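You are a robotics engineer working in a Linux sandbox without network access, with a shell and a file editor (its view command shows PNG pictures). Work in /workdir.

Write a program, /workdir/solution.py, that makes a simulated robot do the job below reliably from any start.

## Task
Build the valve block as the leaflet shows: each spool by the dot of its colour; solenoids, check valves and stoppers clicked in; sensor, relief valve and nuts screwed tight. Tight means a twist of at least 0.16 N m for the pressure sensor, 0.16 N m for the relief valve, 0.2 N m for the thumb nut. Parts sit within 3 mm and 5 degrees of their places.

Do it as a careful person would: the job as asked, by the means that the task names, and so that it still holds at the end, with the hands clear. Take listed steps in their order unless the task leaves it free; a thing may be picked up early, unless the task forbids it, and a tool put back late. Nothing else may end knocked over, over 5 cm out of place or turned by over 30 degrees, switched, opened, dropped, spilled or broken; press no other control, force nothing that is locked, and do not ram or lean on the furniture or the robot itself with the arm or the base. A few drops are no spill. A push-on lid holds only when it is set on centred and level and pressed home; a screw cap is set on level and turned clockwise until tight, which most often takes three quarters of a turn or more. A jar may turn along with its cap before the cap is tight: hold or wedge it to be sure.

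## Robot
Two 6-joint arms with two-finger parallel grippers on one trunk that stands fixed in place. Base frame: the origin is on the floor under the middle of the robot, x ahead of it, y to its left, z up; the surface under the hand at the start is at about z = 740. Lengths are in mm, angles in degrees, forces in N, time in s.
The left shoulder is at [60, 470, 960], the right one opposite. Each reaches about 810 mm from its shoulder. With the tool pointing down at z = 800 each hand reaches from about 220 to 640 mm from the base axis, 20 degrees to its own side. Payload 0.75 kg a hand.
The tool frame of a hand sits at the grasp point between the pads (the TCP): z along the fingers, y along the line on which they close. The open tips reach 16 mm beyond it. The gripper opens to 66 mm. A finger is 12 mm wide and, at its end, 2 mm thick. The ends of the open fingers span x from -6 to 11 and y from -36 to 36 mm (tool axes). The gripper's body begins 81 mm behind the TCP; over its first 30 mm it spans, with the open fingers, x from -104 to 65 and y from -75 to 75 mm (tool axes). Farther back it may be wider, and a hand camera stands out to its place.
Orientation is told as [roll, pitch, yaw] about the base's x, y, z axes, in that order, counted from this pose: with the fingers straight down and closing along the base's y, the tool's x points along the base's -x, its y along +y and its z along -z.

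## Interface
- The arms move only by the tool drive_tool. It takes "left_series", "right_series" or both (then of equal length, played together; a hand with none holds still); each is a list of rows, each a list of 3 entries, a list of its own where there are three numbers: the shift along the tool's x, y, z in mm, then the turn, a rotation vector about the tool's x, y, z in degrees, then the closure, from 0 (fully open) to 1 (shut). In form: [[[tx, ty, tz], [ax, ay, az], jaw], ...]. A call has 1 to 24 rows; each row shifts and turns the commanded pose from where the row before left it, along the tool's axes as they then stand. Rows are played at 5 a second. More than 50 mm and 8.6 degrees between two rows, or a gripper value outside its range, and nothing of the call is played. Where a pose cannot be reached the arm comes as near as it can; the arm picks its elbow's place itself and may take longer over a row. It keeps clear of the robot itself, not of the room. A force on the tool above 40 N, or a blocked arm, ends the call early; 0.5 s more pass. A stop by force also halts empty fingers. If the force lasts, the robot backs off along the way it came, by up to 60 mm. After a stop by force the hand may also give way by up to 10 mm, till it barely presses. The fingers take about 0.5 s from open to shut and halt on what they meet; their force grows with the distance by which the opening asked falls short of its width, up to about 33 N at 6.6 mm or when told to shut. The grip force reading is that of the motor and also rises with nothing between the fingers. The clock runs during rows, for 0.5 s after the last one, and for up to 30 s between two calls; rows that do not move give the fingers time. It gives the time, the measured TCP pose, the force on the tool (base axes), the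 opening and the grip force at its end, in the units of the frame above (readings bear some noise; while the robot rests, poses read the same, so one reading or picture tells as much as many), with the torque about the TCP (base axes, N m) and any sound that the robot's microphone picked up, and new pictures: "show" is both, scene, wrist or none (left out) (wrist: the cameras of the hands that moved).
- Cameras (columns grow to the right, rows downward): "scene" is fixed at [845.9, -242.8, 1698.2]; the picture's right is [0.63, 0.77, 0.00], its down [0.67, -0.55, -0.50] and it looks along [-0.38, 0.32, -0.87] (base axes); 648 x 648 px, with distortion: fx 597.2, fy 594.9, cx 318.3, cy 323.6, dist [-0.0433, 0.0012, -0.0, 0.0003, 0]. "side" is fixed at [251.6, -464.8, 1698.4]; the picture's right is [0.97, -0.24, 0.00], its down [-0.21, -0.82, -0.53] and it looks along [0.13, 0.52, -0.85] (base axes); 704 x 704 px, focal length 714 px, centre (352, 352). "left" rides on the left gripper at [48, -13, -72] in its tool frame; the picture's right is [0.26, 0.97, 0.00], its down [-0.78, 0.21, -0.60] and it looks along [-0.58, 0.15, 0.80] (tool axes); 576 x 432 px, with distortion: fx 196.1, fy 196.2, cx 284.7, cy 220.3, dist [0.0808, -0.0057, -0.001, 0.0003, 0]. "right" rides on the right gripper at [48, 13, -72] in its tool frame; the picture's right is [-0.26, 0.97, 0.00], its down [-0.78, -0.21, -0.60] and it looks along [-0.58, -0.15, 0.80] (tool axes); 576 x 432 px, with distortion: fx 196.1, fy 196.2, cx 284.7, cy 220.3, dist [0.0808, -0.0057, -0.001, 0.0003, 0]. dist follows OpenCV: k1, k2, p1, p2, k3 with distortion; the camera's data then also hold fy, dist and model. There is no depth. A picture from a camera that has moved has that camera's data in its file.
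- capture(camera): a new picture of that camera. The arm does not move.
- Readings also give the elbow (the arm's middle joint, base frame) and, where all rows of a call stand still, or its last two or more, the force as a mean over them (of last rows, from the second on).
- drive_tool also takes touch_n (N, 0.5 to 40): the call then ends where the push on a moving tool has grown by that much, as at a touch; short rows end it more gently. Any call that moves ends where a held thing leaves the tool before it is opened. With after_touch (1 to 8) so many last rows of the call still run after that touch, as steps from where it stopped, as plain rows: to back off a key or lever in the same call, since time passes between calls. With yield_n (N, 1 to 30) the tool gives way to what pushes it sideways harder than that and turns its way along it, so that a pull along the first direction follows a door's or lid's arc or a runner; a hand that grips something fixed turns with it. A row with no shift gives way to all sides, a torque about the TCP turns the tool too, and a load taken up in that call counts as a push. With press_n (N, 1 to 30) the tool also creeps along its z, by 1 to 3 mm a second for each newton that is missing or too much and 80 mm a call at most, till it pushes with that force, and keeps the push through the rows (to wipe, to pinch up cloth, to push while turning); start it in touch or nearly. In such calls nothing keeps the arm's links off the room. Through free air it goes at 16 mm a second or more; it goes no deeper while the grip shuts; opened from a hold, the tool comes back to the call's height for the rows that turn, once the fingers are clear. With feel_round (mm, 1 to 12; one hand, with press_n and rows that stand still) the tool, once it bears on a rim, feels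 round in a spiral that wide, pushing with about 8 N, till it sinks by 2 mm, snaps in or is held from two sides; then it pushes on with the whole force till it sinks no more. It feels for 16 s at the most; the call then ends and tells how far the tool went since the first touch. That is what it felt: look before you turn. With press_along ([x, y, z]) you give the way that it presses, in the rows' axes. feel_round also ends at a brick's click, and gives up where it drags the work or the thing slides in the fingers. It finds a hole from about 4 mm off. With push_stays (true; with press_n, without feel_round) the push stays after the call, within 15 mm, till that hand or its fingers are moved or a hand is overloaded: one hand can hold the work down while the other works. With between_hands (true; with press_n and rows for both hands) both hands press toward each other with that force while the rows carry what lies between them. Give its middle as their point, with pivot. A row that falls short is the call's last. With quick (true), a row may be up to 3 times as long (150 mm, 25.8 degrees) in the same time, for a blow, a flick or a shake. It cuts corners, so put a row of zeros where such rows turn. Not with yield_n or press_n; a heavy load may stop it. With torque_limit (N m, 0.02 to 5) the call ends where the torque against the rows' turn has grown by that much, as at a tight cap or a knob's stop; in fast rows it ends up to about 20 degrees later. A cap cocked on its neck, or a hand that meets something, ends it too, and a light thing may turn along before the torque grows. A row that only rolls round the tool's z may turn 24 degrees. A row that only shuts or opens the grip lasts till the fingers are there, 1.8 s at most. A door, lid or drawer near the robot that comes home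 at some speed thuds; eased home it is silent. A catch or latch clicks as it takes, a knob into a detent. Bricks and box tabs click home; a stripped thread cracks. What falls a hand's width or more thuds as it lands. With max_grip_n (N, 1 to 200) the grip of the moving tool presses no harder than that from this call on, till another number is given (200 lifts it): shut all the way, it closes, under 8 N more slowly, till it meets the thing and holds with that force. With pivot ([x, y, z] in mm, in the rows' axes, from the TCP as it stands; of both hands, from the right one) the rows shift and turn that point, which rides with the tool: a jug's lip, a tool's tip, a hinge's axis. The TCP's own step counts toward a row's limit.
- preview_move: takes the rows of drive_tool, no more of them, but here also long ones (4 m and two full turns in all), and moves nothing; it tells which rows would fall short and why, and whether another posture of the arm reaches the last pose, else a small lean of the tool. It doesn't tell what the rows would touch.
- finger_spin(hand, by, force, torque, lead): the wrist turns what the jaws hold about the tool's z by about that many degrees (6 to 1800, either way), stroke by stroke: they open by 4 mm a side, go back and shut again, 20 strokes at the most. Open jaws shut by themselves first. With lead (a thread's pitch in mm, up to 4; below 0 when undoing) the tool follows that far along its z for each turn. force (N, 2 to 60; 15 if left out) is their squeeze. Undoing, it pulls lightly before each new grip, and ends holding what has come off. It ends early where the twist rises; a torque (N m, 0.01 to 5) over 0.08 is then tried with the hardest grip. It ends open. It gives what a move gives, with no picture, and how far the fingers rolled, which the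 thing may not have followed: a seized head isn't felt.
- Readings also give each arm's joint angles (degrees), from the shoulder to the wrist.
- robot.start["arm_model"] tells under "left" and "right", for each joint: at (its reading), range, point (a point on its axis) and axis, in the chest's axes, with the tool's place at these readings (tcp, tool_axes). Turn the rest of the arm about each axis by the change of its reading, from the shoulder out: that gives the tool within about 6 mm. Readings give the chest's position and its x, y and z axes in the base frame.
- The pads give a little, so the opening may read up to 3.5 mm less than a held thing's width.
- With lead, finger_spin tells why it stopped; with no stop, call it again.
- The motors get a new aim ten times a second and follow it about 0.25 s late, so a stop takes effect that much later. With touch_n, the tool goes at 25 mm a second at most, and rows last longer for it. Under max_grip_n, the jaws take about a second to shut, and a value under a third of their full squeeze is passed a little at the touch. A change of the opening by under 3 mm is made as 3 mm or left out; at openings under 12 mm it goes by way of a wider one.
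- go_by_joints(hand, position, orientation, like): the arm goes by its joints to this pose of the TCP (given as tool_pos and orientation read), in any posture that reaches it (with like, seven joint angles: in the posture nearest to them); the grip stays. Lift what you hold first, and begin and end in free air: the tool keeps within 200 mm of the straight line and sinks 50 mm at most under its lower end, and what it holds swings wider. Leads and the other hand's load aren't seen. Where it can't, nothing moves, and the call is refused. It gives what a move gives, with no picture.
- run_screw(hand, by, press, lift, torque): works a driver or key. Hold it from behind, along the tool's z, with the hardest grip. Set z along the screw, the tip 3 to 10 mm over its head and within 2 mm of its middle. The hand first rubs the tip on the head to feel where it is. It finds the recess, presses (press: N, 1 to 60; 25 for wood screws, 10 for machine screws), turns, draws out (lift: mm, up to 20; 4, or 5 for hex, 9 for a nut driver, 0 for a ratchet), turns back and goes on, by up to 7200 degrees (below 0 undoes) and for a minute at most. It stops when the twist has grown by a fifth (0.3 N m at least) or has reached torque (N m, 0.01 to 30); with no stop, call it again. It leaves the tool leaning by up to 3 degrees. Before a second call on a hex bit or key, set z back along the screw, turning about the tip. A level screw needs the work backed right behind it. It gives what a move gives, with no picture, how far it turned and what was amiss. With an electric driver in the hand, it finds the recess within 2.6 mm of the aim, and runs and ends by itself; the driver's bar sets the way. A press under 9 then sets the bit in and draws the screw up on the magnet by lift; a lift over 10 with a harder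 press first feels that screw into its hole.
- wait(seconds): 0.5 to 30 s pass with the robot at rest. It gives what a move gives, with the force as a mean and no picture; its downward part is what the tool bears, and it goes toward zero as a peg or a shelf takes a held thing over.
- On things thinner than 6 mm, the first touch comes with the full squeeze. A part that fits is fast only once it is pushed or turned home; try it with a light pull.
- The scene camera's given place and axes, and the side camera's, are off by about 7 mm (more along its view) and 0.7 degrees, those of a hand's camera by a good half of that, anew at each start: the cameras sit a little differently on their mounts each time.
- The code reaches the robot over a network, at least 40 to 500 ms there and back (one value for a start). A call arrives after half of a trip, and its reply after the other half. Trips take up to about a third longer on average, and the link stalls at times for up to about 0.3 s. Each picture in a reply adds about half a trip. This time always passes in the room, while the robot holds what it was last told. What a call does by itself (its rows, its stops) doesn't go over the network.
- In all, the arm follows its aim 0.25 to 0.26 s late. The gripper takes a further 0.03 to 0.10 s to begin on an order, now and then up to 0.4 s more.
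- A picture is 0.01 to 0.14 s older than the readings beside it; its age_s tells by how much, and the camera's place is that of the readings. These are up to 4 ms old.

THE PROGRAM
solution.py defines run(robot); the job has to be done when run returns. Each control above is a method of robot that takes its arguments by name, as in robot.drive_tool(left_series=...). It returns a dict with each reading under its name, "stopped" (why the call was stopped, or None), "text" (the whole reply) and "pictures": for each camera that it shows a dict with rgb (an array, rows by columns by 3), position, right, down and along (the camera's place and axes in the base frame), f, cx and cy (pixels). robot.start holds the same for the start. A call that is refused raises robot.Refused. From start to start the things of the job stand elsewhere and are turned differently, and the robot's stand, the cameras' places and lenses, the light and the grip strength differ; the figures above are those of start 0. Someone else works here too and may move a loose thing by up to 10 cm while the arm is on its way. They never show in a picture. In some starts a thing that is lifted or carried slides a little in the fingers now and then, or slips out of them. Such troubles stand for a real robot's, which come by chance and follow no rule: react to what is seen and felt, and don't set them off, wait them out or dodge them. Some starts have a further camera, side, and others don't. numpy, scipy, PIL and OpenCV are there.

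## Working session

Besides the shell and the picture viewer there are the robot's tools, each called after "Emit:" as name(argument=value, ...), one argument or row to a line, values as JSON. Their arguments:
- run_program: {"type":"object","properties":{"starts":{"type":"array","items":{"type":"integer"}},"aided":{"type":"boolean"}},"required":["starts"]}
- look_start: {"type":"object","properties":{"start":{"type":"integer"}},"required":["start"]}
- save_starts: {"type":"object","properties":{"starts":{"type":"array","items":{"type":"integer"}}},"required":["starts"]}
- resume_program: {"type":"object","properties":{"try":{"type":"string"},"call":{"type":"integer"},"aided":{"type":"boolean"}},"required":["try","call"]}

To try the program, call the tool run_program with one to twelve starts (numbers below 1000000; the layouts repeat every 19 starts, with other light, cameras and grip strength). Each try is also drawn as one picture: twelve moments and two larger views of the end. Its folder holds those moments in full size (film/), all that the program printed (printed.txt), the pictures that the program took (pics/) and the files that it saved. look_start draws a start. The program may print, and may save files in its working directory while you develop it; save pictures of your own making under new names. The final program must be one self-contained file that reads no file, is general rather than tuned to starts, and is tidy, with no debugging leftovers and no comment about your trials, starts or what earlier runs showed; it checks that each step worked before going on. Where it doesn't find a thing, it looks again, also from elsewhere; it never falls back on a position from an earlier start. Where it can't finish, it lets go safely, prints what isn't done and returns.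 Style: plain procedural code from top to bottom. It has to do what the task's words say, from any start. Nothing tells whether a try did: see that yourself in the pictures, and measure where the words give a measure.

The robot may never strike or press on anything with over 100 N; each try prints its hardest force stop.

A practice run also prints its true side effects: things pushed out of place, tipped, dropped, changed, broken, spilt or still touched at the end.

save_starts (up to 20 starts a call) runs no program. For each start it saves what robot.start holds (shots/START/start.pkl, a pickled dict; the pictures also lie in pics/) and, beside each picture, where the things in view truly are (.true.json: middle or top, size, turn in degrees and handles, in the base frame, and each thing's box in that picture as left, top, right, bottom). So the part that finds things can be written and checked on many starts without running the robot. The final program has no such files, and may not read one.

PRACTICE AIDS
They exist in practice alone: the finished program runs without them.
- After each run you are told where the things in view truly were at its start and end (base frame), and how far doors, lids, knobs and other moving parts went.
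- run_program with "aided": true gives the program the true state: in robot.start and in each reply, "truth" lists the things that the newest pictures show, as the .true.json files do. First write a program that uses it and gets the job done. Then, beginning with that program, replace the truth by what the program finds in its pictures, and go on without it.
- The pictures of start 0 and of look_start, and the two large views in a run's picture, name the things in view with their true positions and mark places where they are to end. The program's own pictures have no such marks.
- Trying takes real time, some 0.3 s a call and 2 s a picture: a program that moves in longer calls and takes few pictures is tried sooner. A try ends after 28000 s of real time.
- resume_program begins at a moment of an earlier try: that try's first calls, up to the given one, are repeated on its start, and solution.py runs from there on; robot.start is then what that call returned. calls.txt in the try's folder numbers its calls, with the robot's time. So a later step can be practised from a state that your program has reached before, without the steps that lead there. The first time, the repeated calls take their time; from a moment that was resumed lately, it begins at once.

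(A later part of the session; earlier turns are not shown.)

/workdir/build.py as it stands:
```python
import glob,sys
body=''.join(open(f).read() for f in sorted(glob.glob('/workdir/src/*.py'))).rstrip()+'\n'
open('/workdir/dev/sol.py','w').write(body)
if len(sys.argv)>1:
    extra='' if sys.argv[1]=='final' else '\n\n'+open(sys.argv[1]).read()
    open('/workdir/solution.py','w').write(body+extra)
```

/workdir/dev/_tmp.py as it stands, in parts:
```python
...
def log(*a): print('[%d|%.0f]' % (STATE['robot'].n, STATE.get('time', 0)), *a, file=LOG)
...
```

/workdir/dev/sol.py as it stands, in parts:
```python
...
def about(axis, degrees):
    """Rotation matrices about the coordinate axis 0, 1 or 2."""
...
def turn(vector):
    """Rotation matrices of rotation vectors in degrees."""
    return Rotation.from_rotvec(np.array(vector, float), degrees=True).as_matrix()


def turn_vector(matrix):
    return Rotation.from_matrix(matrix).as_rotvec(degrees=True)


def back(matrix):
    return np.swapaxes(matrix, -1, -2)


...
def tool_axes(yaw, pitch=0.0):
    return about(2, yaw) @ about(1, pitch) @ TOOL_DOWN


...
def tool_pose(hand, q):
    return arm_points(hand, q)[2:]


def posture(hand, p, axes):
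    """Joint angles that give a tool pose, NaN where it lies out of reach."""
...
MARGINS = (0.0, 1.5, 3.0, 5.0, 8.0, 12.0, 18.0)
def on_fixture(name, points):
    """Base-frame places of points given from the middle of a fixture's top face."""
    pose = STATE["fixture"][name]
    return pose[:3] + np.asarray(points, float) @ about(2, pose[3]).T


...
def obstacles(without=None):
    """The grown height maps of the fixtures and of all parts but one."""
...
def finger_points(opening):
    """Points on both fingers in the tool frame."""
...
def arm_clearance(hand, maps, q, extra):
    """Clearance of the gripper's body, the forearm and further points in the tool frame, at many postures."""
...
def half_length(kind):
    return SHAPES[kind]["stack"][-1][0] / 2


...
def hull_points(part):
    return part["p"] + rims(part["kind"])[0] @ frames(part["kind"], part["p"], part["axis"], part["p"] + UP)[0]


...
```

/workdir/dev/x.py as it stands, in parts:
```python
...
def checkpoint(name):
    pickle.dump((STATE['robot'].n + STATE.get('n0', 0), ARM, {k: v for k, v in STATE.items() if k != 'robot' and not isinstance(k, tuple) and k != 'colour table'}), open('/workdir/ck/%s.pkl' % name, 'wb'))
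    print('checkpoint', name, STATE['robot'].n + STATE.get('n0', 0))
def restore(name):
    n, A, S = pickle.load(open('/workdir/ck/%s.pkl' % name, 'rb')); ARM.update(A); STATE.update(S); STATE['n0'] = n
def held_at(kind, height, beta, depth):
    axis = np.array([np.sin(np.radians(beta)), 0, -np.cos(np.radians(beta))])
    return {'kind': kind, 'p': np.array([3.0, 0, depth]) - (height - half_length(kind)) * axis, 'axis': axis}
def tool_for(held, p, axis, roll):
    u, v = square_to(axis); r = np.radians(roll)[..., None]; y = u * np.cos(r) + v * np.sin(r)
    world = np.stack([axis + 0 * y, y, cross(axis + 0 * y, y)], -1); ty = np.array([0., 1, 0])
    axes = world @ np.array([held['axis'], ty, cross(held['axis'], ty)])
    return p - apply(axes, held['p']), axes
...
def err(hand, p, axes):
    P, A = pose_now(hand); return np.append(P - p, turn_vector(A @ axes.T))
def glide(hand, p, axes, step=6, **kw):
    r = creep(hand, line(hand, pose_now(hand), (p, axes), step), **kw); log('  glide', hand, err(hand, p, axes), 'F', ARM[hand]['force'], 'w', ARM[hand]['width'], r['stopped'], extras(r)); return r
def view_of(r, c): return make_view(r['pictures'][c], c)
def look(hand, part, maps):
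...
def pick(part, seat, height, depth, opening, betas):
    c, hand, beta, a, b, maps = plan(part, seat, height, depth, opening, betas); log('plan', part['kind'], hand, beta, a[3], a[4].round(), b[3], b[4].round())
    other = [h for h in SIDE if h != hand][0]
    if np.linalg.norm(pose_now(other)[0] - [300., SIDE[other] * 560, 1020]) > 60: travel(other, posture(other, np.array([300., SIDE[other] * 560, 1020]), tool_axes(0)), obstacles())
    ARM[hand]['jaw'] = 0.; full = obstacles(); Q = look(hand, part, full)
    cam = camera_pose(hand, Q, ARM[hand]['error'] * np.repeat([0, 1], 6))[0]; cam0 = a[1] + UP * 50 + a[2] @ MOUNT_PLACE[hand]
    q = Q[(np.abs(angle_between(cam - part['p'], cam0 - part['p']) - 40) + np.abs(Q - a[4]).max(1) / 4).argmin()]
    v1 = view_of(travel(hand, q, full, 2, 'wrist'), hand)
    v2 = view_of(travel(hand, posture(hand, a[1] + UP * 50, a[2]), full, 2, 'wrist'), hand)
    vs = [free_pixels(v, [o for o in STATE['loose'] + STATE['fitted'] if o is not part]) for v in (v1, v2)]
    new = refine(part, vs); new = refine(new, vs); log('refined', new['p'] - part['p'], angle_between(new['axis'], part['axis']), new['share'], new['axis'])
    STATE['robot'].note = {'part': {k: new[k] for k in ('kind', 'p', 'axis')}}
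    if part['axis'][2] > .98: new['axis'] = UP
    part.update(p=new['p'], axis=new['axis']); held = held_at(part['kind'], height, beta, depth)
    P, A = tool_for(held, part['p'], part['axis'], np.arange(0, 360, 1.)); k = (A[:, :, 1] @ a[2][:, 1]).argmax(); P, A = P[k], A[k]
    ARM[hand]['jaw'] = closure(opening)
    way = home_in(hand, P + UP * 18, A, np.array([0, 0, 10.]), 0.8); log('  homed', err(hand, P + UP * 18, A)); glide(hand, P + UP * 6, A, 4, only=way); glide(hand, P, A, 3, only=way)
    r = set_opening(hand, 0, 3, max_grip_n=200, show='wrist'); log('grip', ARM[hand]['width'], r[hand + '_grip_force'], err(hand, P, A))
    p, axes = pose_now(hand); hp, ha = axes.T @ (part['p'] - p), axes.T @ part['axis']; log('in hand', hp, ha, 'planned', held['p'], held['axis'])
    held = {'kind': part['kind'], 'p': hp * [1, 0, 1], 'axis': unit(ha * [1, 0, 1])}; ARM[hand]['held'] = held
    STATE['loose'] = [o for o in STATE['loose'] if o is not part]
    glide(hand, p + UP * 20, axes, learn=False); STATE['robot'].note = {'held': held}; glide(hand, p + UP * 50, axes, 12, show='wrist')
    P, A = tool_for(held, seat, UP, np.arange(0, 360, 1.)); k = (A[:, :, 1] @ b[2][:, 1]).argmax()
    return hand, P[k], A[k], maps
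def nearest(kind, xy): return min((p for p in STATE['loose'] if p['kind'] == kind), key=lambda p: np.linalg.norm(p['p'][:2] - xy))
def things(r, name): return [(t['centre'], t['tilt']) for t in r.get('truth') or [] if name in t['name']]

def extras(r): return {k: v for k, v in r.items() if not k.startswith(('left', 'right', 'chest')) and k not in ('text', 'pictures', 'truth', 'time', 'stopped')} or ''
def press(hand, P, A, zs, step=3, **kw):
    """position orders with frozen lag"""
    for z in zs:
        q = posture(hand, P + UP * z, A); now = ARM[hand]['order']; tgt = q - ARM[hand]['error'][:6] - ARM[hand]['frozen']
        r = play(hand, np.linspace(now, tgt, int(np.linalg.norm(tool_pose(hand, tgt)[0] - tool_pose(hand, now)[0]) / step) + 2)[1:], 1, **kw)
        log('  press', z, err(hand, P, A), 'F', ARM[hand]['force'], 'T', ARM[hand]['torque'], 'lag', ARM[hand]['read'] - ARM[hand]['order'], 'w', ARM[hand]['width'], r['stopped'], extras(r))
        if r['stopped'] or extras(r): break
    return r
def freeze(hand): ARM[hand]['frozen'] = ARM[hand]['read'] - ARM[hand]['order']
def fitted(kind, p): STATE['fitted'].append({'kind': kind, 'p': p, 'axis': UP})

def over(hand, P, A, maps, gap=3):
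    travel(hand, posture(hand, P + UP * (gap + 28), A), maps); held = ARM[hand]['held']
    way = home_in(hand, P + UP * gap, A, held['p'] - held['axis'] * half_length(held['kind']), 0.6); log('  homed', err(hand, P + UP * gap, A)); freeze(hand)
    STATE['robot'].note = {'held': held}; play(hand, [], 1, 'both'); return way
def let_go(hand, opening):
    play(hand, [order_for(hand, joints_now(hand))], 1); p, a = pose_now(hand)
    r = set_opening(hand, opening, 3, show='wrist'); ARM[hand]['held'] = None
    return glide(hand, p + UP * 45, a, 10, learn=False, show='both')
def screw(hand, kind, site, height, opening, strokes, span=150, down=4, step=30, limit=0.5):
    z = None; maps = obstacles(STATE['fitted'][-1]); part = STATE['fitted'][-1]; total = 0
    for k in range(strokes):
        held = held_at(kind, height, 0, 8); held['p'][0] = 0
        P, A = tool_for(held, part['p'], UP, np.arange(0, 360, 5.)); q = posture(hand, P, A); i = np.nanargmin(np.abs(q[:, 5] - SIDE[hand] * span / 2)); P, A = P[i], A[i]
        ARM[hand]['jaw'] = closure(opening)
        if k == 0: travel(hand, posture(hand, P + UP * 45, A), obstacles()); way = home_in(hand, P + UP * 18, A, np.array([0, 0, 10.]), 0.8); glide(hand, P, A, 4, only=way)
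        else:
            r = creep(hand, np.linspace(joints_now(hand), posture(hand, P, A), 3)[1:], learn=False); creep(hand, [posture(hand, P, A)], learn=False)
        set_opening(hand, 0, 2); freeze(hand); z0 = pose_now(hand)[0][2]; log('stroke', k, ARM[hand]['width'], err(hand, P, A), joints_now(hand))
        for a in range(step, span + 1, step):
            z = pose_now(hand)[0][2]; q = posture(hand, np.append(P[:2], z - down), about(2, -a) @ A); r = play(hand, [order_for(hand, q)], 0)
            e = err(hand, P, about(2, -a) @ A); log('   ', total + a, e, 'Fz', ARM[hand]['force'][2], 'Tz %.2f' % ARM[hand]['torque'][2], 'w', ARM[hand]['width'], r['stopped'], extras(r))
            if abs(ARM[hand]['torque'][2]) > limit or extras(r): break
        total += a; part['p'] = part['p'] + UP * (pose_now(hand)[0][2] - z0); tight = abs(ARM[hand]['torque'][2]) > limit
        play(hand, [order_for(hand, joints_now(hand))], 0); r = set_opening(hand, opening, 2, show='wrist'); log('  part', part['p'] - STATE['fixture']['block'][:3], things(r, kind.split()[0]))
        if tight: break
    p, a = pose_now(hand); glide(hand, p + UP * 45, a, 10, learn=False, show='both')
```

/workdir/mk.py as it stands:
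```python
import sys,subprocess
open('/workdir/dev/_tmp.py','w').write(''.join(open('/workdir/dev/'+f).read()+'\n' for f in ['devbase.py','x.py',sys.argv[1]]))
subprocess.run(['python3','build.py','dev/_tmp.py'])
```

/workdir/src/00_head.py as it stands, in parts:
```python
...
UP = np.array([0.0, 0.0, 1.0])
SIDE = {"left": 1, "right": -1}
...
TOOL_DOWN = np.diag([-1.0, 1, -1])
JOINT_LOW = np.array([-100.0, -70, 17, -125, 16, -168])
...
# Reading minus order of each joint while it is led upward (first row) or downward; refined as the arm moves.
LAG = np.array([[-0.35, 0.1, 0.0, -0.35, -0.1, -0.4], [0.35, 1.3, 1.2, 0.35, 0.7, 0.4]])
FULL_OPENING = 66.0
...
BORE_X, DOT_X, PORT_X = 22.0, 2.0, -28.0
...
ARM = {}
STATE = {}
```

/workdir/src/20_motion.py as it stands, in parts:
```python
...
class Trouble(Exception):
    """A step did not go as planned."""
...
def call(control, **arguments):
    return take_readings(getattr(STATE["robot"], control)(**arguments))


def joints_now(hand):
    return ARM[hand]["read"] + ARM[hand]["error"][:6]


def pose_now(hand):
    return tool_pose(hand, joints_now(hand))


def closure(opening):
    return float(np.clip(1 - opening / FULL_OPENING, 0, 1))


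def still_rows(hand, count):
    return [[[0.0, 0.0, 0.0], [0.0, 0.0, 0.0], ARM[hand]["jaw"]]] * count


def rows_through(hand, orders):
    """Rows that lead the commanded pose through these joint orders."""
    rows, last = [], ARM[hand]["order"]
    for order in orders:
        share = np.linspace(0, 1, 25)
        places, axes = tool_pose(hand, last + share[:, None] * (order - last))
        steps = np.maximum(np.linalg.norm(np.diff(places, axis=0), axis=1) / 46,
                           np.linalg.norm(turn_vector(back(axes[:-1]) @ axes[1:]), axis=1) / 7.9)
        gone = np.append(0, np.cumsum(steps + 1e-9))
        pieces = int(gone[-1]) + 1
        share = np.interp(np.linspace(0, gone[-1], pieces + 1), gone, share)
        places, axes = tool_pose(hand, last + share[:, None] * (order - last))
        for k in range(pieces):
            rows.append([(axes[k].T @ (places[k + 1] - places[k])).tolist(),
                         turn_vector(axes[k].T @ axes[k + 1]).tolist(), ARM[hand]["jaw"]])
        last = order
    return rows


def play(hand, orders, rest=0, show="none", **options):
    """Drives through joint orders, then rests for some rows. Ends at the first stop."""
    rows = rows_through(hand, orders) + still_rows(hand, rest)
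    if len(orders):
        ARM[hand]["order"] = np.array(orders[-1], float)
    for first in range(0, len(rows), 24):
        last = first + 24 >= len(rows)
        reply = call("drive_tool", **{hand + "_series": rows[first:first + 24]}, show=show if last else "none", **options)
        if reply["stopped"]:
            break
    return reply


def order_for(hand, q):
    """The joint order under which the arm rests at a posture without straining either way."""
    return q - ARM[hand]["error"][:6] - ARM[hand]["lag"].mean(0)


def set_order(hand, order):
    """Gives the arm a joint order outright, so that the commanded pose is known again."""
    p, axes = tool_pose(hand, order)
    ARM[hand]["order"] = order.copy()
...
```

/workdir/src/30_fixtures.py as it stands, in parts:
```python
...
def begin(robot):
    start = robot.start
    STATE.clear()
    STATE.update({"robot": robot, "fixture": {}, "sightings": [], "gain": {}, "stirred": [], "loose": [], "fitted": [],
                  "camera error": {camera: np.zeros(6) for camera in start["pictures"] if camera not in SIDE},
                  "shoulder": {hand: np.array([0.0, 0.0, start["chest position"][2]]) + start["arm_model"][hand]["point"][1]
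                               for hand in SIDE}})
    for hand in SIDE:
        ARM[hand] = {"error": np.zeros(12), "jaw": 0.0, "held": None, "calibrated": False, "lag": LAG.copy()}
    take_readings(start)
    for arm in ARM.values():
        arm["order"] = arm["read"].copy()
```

```bash
cd /workdir && python3 - <<'EOF'
s=open('src/20_motion.py').read()
a=s.index('def rows_through(')
s=s[:a]+'''def rows_through(hand, orders):
    """Rows that lead the commanded pose through joint orders. They are rounded as the robot rounds them."""
    rows, last = [], ARM[hand]["order"]
    p, axes = tool_pose(hand, last)
    for order in orders:
        share = np.linspace(0, 1, 25)
        places, frames_on_way = tool_pose(hand, last + share[:, None] * (order - last))
        steps = np.maximum(np.linalg.norm(np.diff(places, axis=0), axis=1) / 46,
                           np.linalg.norm(turn_vector(back(frames_on_way[:-1]) @ frames_on_way[1:]), axis=1) / 7.9)
        gone = np.append(0, np.cumsum(steps + 1e-9))
        share = np.interp(np.linspace(0, gone[-1], int(gone[-1]) + 2)[1:], gone, share)
        for place, frame in zip(*tool_pose(hand, last + share[:, None] * (order - last))):
            shift, twist = (axes.T @ (place - p)).round(1), turn_vector(axes.T @ frame).round(2)
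            rows.append([shift.tolist(), twist.tolist(), ARM[hand]["jaw"]])
            p, axes = p + axes @ shift, axes @ turn(twist)
        last = order
    exact = posture(hand, p, axes)
    ARM[hand]["order"] = exact if np.abs(exact - last).max() < 0.5 else last.copy()
    return rows


def play(hand, orders, rest=0, show="none", **options):
    """Drives through joint orders, then rests for some rows. Ends at the first stop."""
    rows = rows_through(hand, orders) + still_rows(hand, rest)
    for first in range(0, len(rows), 24):
        last = first + 24 >= len(rows)
        reply = call("drive_tool", **{hand + "_series": rows[first:first + 24]}, show=show if last else "none", **options)
        if reply["stopped"]:
            ARM[hand].update(order=ARM[hand]["read"].copy(), aim=joints_now(hand), way=np.zeros(6))
            break
    return reply


def set_order(hand, order):
    """Gives the arm a joint order outright, so that the commanded pose is known again."""
    p, axes = tool_pose(hand, order)
    p, angles = p.round(1), Rotation.from_matrix(axes @ TOOL_DOWN).as_euler("xyz", degrees=True).round(1)
    ARM[hand]["order"] = posture(hand, p, Rotation.from_euler("xyz", angles, degrees=True).as_matrix() @ TOOL_DOWN)
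    reply = call("go_by_joints", hand=hand, position=p.tolist(), orientation=angles.tolist(), like=np.insert(order, 2, 0).tolist())
    ARM[hand].update(aim=joints_now(hand), way=np.zeros(6))
    return reply


def set_opening(hand, opening, rows=2, **options):
    ARM[hand]["jaw"] = closure(opening)
    return play(hand, [], rows, **options)


def steer(hand, path, rest=0, **options):
    """Follows postures. Each joint's order runs ahead by the lag that the joint has in its direction."""
    arm, orders = ARM[hand], []
    for q in path:
        moves = (q - arm["aim"]) * arm["way"] > 0
        moves |= np.abs(q - arm["aim"]) > 0.06
        arm["way"] = np.where(moves, np.sign(q - arm["aim"]), arm["way"])
        arm["aim"] = np.where(moves, q, arm["aim"])
        orders.append(arm["aim"] - arm["error"][:6] - arm["lag"].mean(0) + arm["way"] * (arm["lag"][1] - arm["lag"][0]) / 2)
    return play(hand, orders, rest, **options)


def learn_lag(hand, gain):
    """Takes over the lag that the joints show after a move through free air."""
    arm = ARM[hand]
    change = gain * np.clip(joints_now(hand) - arm["aim"], -1.0, 1.0)
    arm["lag"] += change * np.array([np.where(arm["way"] > 0, 1, 0.2), np.where(arm["way"] < 0, 1, 0.2)])
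    arm["lag"] += np.maximum(0.1 - arm["lag"][1] + arm["lag"][0], 0) * [[-0.5], [0.5]]


def relax(hand, **options):
    """Takes the strain off the arm where it stands."""
    ARM[hand].update(aim=joints_now(hand), way=np.zeros(6))
    return steer(hand, [joints_now(hand)], **options)


def postures(hand, p, axes):
    path = posture(hand, p, axes)
    if np.isnan(path).any():
        raise Trouble("the way leads out of reach")
    return path


def glide(hand, p, axes, step, **options):
    """Goes straight to a tool pose, by so many mm or degrees a row."""
    start = tool_pose(hand, ARM[hand]["aim"])
    twist = turn_vector(axes @ start[1].T)
    count = int(max(np.linalg.norm(p - start[0]), np.linalg.norm(twist)) / step - 0.1) + 1
    share = np.arange(1, count + 1)[:, None] / count
    return steer(hand, postures(hand, start[0] + share * (p - start[0]), turn(share * twist) @ start[1]), **options)


def home_in(hand, p, axes, point, tolerance):
    """Comes down to a tool pose, again and again, till the joints' lag is known so well that a point of the tool hits its place."""
    heights = np.array([21.5, 13.5, 7.5, 3.5, 1.5, 0.5, 0.0])
    path = postures(hand, p + UP * heights[:, None], axes)
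    way = np.where(path[-1] - path[-3] < -1e-3, -1.0, 1.0)
    path -= way * np.maximum([0.7, 0.7, 0.7, 1.2, 1.2, 1.2] - (path[-1] - path[0]) * way, 0) * heights[:, None] / heights[0]
    for attempt in range(6):
        raised = (path[0] - path[-1]) * (0.25 if attempt == 0 else 0)
        if attempt:
            steer(hand, path[[3, 2, 1, 0]])
            learn_lag(hand, 0.8 / attempt)
        else:
            steer(hand, [path[0] + 2 * raised])
        steer(hand, path[1:] + raised)
        now = pose_now(hand)
        miss = now[0] + now[1] @ point - p - axes @ point
        if attempt and np.linalg.norm(miss * [1, 1, 0.4]) < tolerance * (0.85 + 0.15 * attempt):
            break
        learn_lag(hand, (1.0, 0.7, 0.5, 0.5, 0.5, 0)[attempt])


def held_points(hand):
    held = ARM[hand]["held"]
    return np.zeros((0, 3)) if held is None else hull_points(held)[::4]


def travel(hand, goal, maps, rest=0, show="none"):
    """Goes to a posture through free air, over everything in the maps."""
    start = joints_now(hand)
    extra = np.vstack([finger_points(ARM[hand]["width"])[:, ::3].reshape(-1, 3), held_points(hand)])
    best = (-np.inf, None)
    for lift in (0, 5, 10, 16, 24, 34):
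        raised = [np.maximum(q - [0, lift, 0, 0, 0, 0], np.minimum(q, JOINT_LOW + 3)) for q in (start, goal)]
        corners = [start] + raised * (lift > 0) + [goal]
        path = np.vstack([np.linspace(a, b, int(np.abs(b - a).max() / 2.5) + 3)[1:] for a, b in zip(corners, corners[1:])])
        places = tool_pose(hand, path)[0]
        from_ends = np.minimum(*(np.linalg.norm(places - tool_pose(hand, q)[0], axis=1) for q in (start, goal)))
        room = (arm_clearance(hand, maps, path, extra) - np.minimum(0.4 * from_ends, MARGINS[-1])).min()
        if room > best[0]:
            best = (room, corners[1:])
        if room >= 0:
            break
    reply = steer(hand, best[1], rest, show=show)
    if reply["stopped"]:
        raise Trouble("the arm was stopped on its way: " + str(reply["stopped"]))
    return reply


'''
open('src/20_motion.py','w').write(s)
s=open('src/00_head.py').read()
s=s.replace("LAG = np.array([[-0.35, 0.1, 0.0, -0.35, -0.1, -0.4], [0.35, 1.3, 1.2, 0.35, 0.7, 0.4]])","LAG = np.array([[-0.35, 0.3, 0.2, -0.25, -0.1, -0.4], [0.35, 1.7, 1.1, 0.25, 0.3, 0.4]])")
open('src/00_head.py','w').write(s)
s=open('src/30_fixtures.py').read()
s=s.replace('''        arm["order"] = arm["read"].copy()''','''        arm.update(order=arm["read"].copy(), aim=arm["read"].copy(), way=np.zeros(6))''')
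open('src/30_fixtures.py','w').write(s)

s=open('dev/x.py').read()
s=s.replace("STATE['n0'] = n\n","STATE['n0'] = n\n    for h in SIDE:\n        if 'aim' not in ARM[h]: ARM[h]['lag'] = LAG.copy(); set_order(h, ARM[h]['order'])\n")
a=s.index('def glide('); b=s.index('def view_of')
s=s[:a]+'''def gl(hand, p, axes, step=6, **kw):
    r = glide(hand, p, axes, step, **kw); log('  glide', hand, err(hand, p, axes), 'F', ARM[hand]['force'], 'w', ARM[hand]['width'], r['stopped'], extras(r)); return r
'''+s[b:]
s=s.replace("way = home_in(hand, P + UP * 18, A, np.array([0, 0, 10.]), 0.8); log('  homed', err(hand, P + UP * 18, A)); glide(hand, P + UP * 6, A, 4, only=way); glide(hand, P, A, 3, only=way)",
"home_in(hand, P + UP * 16, A, np.array([0, 0, 10.]), 0.9); log('  homed', err(hand, P + UP * 16, A), ARM[hand]['lag'].ravel()); steer(hand, postures(hand, P + UP * np.array([11, 6, 3, 1, 0])[:, None], A))")
s=s.replace("glide(hand, p + UP * 20, axes, learn=False); STATE['robot'].note = {'held': held}; glide(hand, p + UP * 50, axes, 12, show='wrist')","gl(hand, P + UP * 15, A); STATE['robot'].note = {'held': held}; gl(hand, P + UP * 50, A, 12, show='wrist')")
a=s.index('def press('); b=s.index('def fitted')
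s=s[:a]+'''def press(hand, P, A, zs, step=3, **kw):
    for z in zs:
        r = glide(hand, P + UP * z, A, step, **kw)
        log('  press', z, err(hand, P, A), 'F', ARM[hand]['force'], 'w', ARM[hand]['width'], r['stopped'], extras(r))
        if r['stopped'] or extras(r): break
    return r
'''+s[b:]
s=s.replace("way = home_in(hand, P + UP * gap, A, held['p'] - held['axis'] * half_length(held['kind']), 0.6); log('  homed', err(hand, P + UP * gap, A)); freeze(hand)","home_in(hand, P + UP * gap, A, held['p'] - held['axis'] * half_length(held['kind']), 0.6); log('  homed', err(hand, P + UP * gap, A), ARM[hand]['lag'].ravel())").replace("play(hand, [], 1, 'both'); return way","call('capture', camera=hand)")
s=s.replace("play(hand, [order_for(hand, joints_now(hand))], 1); p, a","relax(hand); p, a").replace("return glide(hand, p + UP * 45, a, 10, learn=False, show='both')","return gl(hand, p + UP * 45, a, 10, show='both')")
a=s.index('def screw(')
s=s[:a]+'''def screw(hand, kind, site, height, opening, strokes, span=150, down=4, step=30, limit=0.5):
    part = STATE['fitted'][-1]; total = 0
    for k in range(strokes):
        held = held_at(kind, height, 0, 8); held['p'][0] = 0
        P, A = tool_for(held, part['p'], UP, np.arange(0, 360, 5.)); q = posture(hand, P, A); i = np.nanargmin(np.abs(q[:, 5] - SIDE[hand] * span / 2)); P, A = P[i], A[i]
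        ARM[hand]['jaw'] = closure(opening)
        if k == 0: travel(hand, posture(hand, P + UP * 45, A), obstacles()); home_in(hand, P + UP * 18, A, np.array([0, 0, 10.]), 0.8); gl(hand, P, A, 4)
        else: steer(hand, [posture(hand, P, A)])
        set_opening(hand, 0, 2); z0 = pose_now(hand)[0][2]; log('stroke', k, ARM[hand]['width'], err(hand, P, A), joints_now(hand))
        for a in range(step, span + 1, step):
            z = pose_now(hand)[0][2]; r = steer(hand, [posture(hand, np.append(P[:2], z - down), about(2, -a) @ A)])
            e = err(hand, P, about(2, -a) @ A); log('   ', total + a, e, 'Fz', ARM[hand]['force'][2], 'Tz %.2f' % ARM[hand]['torque'][2], 'w', ARM[hand]['width'], r['stopped'], extras(r))
            if abs(ARM[hand]['torque'][2]) > limit or extras(r): break
        total += a; part['p'] = part['p'] + UP * (pose_now(hand)[0][2] - z0); tight = abs(ARM[hand]['torque'][2]) > limit
        relax(hand); r = set_opening(hand, opening, 2, show='wrist'); log('  part', part['p'] - STATE['fixture']['block'][:3], things(r, kind.split()[0]))
        if tight: break
    p, a = pose_now(hand); gl(hand, p + UP * 45, a, 10, show='both')
'''
open('dev/x.py','w').write(s)
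EOF
cat > dev/e4.py <<'EOF'
def experiment():
    restore('s2')
    for p in STATE['loose']:
        if p['kind'] == 'stopper': p['p'][2] = 751.5
    part = nearest('strainer', [0, 0]); mouth = on_fixture('block', [PORT_X, 90, 0])
    hand, P, A, maps = pick(part, mouth + UP * 23.5, 42, 9, 24, [0, 8, -8, 15, -15])
    over(hand, P, A, maps); press(hand, P, A, [-5, -12, -20, -26]); r = let_go(hand, 20); log(things(r, 'strainer')); fitted('strainer', mouth - UP * 13)
    checkpoint('s3')
    part = nearest('stopper', [344, -133]); mouth = on_fixture('block', [PORT_X, -18, 0])
    hand, P, A, maps = pick(part, mouth + UP * 10.75, 17, 11, 30, [0, 8, -8, 15, -15])
    over(hand, P, A, maps); press(hand, P, A, [-2, -6, -10, -14, -18, -22, -26, -30]); r = let_go(hand, 26); log(things(r, 'stopper')); fitted('stopper', mouth + UP * 3)
    part = nearest('check valve', [363, -65]); mouth = on_fixture('block', [PORT_X, -54, 0])
    hand, P, A, maps = pick(part, mouth + UP * 15, 25, 11, 30, [38, -38, 45, -45, 52, -52])
    over(hand, P, A, maps); press(hand, P, A, [-2, -6, -10, -14, -18, -22, -26, -30, -34, -38]); r = let_go(hand, 26); log(things(r, 'check')); fitted('check valve', mouth - UP * 3)
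    checkpoint('s4')
    part = nearest('relief valve', [0, 0]); mouth = on_fixture('block', [PORT_X, -90, 0])
    hand, P, A, maps = pick(part, mouth + UP * 29, 50, 8, 42, [0, 8, -8, 15, -15])
    over(hand, P, A, maps); press(hand, P, A, [-2, -6, -10, -14, -18, -22]); d = err(hand, P, A)[2]; r = let_go(hand, 40); log(things(r, 'relief')); fitted('relief valve', mouth + UP * (29 + d))
    checkpoint('s5')
    travel('right', posture('right', np.array([300., -560, 1020]), tool_axes(0)), obstacles())
    screw('left', 'relief valve', mouth, 50, 38, 10)
    checkpoint('s6')
EOF
python3 mk.py e4.py
```

```text
(no output)
```

Emit:
resume_program(
  try="008_start0",
  call=133,
  aided=true,
)

```text
start 0: the program ran to its end; ended at 326 s after 28 calls; force stops 0; side effects: none; picture: runs/011_start0/film.png
truly, at the start (base frame, mm): red spool middle [460.0, 346.0, 768.0], turned -90.0 degrees; blue spool middle [609.0, 486.0, 764.0], turned -44.0 degrees; red spool middle [485.0, 253.0, 764.0], turned -166.0 degrees; blue spool middle [460.0, 404.0, 768.0], turned -90.0 degrees; oil strainer middle [553.0, 138.0, 763.0], turned -94.0 degrees; retaining strap middle [320.0, 100.0, 758.0], turned -90.0 degrees; shift solenoid middle [675.0, 340.0, 754.0], turned -20.0 degrees; shift solenoid middle [277.0, 328.0, 754.0], turned 5.0 degrees; shift solenoid middle [353.0, 258.0, 754.0], turned 97.0 degrees; shift solenoid middle [597.0, 97.0, 754.0], turned -82.0 degrees; check valve middle [363.0, -65.0, 748.0], turned -12.0 degrees; port stopper middle [542.0, 52.0, 751.0], turned -148.0 degrees; thumb nut middle [305.0, -83.0, 753.0], turned -144.0 degrees; check valve middle [357.0, -234.0, 748.0], turned -83.0 degrees; port stopper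 middle [344.0, -133.0, 751.0], turned -49.0 degrees; thumb nut middle [351.0, -300.0, 753.0], turned -10.0 degrees
truly, at the end (base frame, mm): red spool middle [467.0, 78.0, 784.0], turned -111.0 degrees; blue spool middle [467.0, 34.0, 784.0], turned -94.0 degrees; blue spool middle [467.0, 122.0, 784.0], turned -112.0 degrees; oil strainer middle [417.0, 190.0, 784.0], turned -77.0 degrees; retaining strap middle [320.0, 100.0, 758.0], turned -90.0 degrees; shift solenoid middle [675.0, 340.0, 754.0], turned -20.0 degrees; shift solenoid middle [277.0, 328.0, 754.0], turned 5.0 degrees; shift solenoid middle [467.0, 166.0, 820.0], turned 95.0 degrees; shift solenoid middle [597.0, 97.0, 754.0], turned -82.0 degrees; check valve middle [363.0, -65.0, 748.0], turned -12.0 degrees; port stopper middle [542.0, 52.0, 751.0], turned -148.0 degrees; thumb nut middle [305.0, -83.0, 753.0], turned -144.0 degrees; check valve middle [357.0, -234.0, 748.0], turned -83.0 degrees; port stopper middle [344.0, -133.0, 751.0], turned -49.0 degrees; thumb nut middle [351.0, -300.0, 753.0], turned -10.0 degrees; pressure sensor middle [623.0, -261.0, 753.0], turned -139.0 degrees
checkpoint s3 161
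Traceback (most recent call last):
  File "solution.py", line 1361, in run
    try: experiment()
         ~~~~~~~~~~^^
  File "solution.py", line 1480, in experiment
    hand, P, A, maps = pick(part, mouth + UP * 10.75, 17, 11, 30, [0, 8, -8, 15, -15])
                       ~~~~^^^^^^^^^^^^^^^^^^^^^^^^^^^^^^^^^^^^^^^^^^^^^^^^^^^^^^^^^^^
  File "solution.py", line 1410, in pick
    c, hand, beta, a, b, maps = plan(part, seat, height, depth, opening, betas); log('plan', part['kind'], hand, beta, a[3], a[4].round(), b[3], b[4].round())
                                ~~~~^^^^^^^^^^^^^^^^^^^^^^^^^^^^^^^^^^^^^^^^^^^
  File "solution.py", line 1397, in plan
    return best + (maps,)
           ~~~~~^~~~~~~~~
TypeError: unsupported operand type(s) for +: 'NoneType' and 'tuple'
```

```bash
cd /workdir && cat runs/011_start0/log.txt | cut -c1-200
```

```text
[2|280] plan strainer left -8 8.0 [ 33.  57.  48.   4.  67. -29.] 18.0 [38. 24. 99.  0. 49. -3.]
[5|291] refined [ 0.01  0.05 -0.08] 0.5397056855546697 0.5476224554673788 [-0.  0.  1.]
[9|298]   homed [ 0.53  0.23  0.2   0.1  -0.31  0.42] [-0.34  0.77 -0.1  -0.13  0.3  -0.41  0.38  2.47  0.49  0.02  0.4   0.09]
[11|301] grip 6.4 33.0 [-1.51 -1.79 -0.43 -0.21  0.07 -0.22]
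[11|301] in hand [ 6.38  2.27 26.76] [-0.14 -0.   -0.99] planned [ 5.57  0.   27.32] [-0.14  0.   -0.99]
[12|302]   glide left [-1.53 -2.35  0.71 -0.3  -0.23 -0.21] F [ 2.8 -1.9 -1.3] w 6.4 None 
[13|304]   glide left [-2.62 -1.16 -1.62 -0.01 -0.09 -0.17] F [ 0.4 -0.2 -0.9] w 6.4 None 
[20|316]   homed [ 0.08 -0.35  0.16 -0.28 -0.13 -0.1 ] [-0.35  0.53 -0.13 -0.12 -0.14 -0.55  0.22  1.85  1.02  0.24  0.38  0.35]
[22|317]   press -5 [-0.45 -0.59 -2.7  -0.24 -0.1  -0.18] F [0.4 1.4 5.4] w 6.4 None 
[23|319]   press -12 [ 1.86 -2.28 -2.57 -0.76 -0.83 -0.19] F [-3.1  2.7 14.3] w 6.4 None 
[24|320]   press -20 [  1.47  -1.65 -15.02  -0.45  -0.57  -0.18] F [0.3 1.  7.4] w 6.4 None 
[25|321]   press -26 [  1.18  -1.46 -17.79  -0.53  -0.69  -0.21] F [-2.2  2.9 12.3] w 6.4 None 
[28|326]   glide left [-0.26 -0.14  0.14 -0.05  0.16  0.02] F [-0.7  0.7 -1.6] w 20.4 None 
[28|326] [([417.0, 190.0, 784.0], 0)]
Traceback (most recent call last):
  File "solution.py", line 1361, in run
    try: experiment()
         ~~~~~~~~~~^^
  File "solution.py", line 1480, in experiment
    hand, P, A, maps = pick(part, mouth + UP * 10.75, 17, 11, 30, [0, 8, -8, 15, -15])
                       ~~~~^^^^^^^^^^^^^^^^^^^^^^^^^^^^^^^^^^^^^^^^^^^^^^^^^^^^^^^^^^^
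  File "solution.py", line 1410, in pick
    c, hand, beta, a, b, maps = plan(part, seat, height, depth, opening, betas); log('plan', part['kind'], hand, beta, a[3], a[4].round(), b[3], b[4].round())
                                ~~~~^^^^^^^^^^^^^^^^^^^^^^^^^^^^^^^^^^^^^^^^^^^
  File "solution.py", line 1397, in plan
    return best + (maps,)
           ~~~~~^~~~~~~~~
TypeError: unsupported operand type(s) for +: 'NoneType' and 'tuple'
```

```bash
cd /workdir && python3 - <<'EOF'
s=open('src/20_motion.py').read()
a=s.index('def steer('); b=s.index('def learn_lag')
s=s[:a]+'''def steer(hand, path, rest=0, **options):
    """Follows postures. Each joint's order runs ahead by the lag that the joint has in its direction."""
    arm, orders = ARM[hand], []
    arm["way"] = arm["way"] * (np.abs(np.array(path) - arm["aim"]).max(0) > 0.06)
    for q in path:
        moves = ((q - arm["aim"]) * arm["way"] > 0) | (np.abs(q - arm["aim"]) > 0.06)
        arm["way"] = np.where(moves, np.sign(q - arm["aim"]), arm["way"])
        arm["aim"] = np.where(moves, q, arm["aim"])
        orders.append(arm["aim"] - arm["error"][:6] - arm["lag"].mean(0) + arm["way"] * (arm["lag"][1] - arm["lag"][0]) / 2)
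    return play(hand, orders, rest, **options)


'''+s[b:]
open('src/20_motion.py','w').write(s)
s=open('dev/x.py').read()
s=s.replace("call('capture', camera=hand)","""r = play(hand, [], 1, 'wrist'); p, a = pose_now(hand); mine = p + a @ held['p']; B = STATE['fixture']['block']
    mine = about(2, -B[3]) @ (mine - B[:3]) + [445, 100, 797]
    log('  truth', [(np.array(t['centre']) - mine, t['tilt']) for t in r.get('truth') or [] if np.linalg.norm(t['centre'] - mine) < 10])""")
open('dev/x.py','w').write(s)
s=open('dev/e4.py').read()
s=s.replace("[0, 8, -8, 15, -15]","[0, 8, -8, 15, -15, 22, -22, 30, -30]")
open('dev/e4.py','w').write(s)
EOF
python3 mk.py e4.py
```

```text
(no output)
```

Emit:
resume_program(
  try="008_start0",
  call=133,
  aided=true,
)

```text
start 0: the program ran to its end; ended at 671 s after 228 calls; force stops 0; side effects: none; picture: runs/012_start0/film.png
truly, at the start (base frame, mm): red spool middle [460.0, 346.0, 768.0], turned -90.0 degrees; blue spool middle [609.0, 486.0, 764.0], turned -44.0 degrees; red spool middle [485.0, 253.0, 764.0], turned -166.0 degrees; blue spool middle [460.0, 404.0, 768.0], turned -90.0 degrees; oil strainer middle [553.0, 138.0, 763.0], turned -94.0 degrees; retaining strap middle [320.0, 100.0, 758.0], turned -90.0 degrees; shift solenoid middle [675.0, 340.0, 754.0], turned -20.0 degrees; shift solenoid middle [277.0, 328.0, 754.0], turned 5.0 degrees; shift solenoid middle [353.0, 258.0, 754.0], turned 97.0 degrees; shift solenoid middle [597.0, 97.0, 754.0], turned -82.0 degrees; check valve middle [363.0, -65.0, 748.0], turned -12.0 degrees; port stopper middle [542.0, 52.0, 751.0], turned -148.0 degrees; thumb nut middle [305.0, -83.0, 753.0], turned -144.0 degrees; check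 valve middle [357.0, -234.0, 748.0], turned -83.0 degrees; port stopper middle [344.0, -133.0, 751.0], turned -49.0 degrees; thumb nut middle [351.0, -300.0, 753.0], turned -10.0 degrees
truly, at the end (base frame, mm): red spool middle [467.0, 78.0, 784.0], turned -111.0 degrees; blue spool middle [467.0, 34.0, 784.0], turned -94.0 degrees; blue spool middle [467.0, 122.0, 784.0], turned -112.0 degrees; oil strainer middle [417.0, 190.0, 784.0], turned -74.0 degrees; retaining strap middle [320.0, 100.0, 758.0], turned -90.0 degrees; shift solenoid middle [675.0, 340.0, 754.0], turned -20.0 degrees; shift solenoid middle [277.0, 328.0, 754.0], turned 5.0 degrees; shift solenoid middle [467.0, 166.0, 820.0], turned 95.0 degrees; shift solenoid middle [597.0, 97.0, 754.0], turned -82.0 degrees; check valve middle [414.0, 45.0, 807.0], turned -172.0 degrees; port stopper middle [542.0, 52.0, 751.0], turned -148.0 degrees; thumb nut middle [305.0, -83.0, 753.0], turned -144.0 degrees; check valve middle [357.0, -234.0, 748.0], turned -83.0 degrees; port stopper middle [418.0, 84.0, 802.0], turned -177.0 degrees; thumb nut middle [351.0, -300.0, 753.0], turned -10.0 degrees; pressure sensor middle [623.0, -261.0, 753.0], turned -139.0 degrees
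checkpoint s3 163
checkpoint s4 235
checkpoint s5 262
checkpoint s6 361
```

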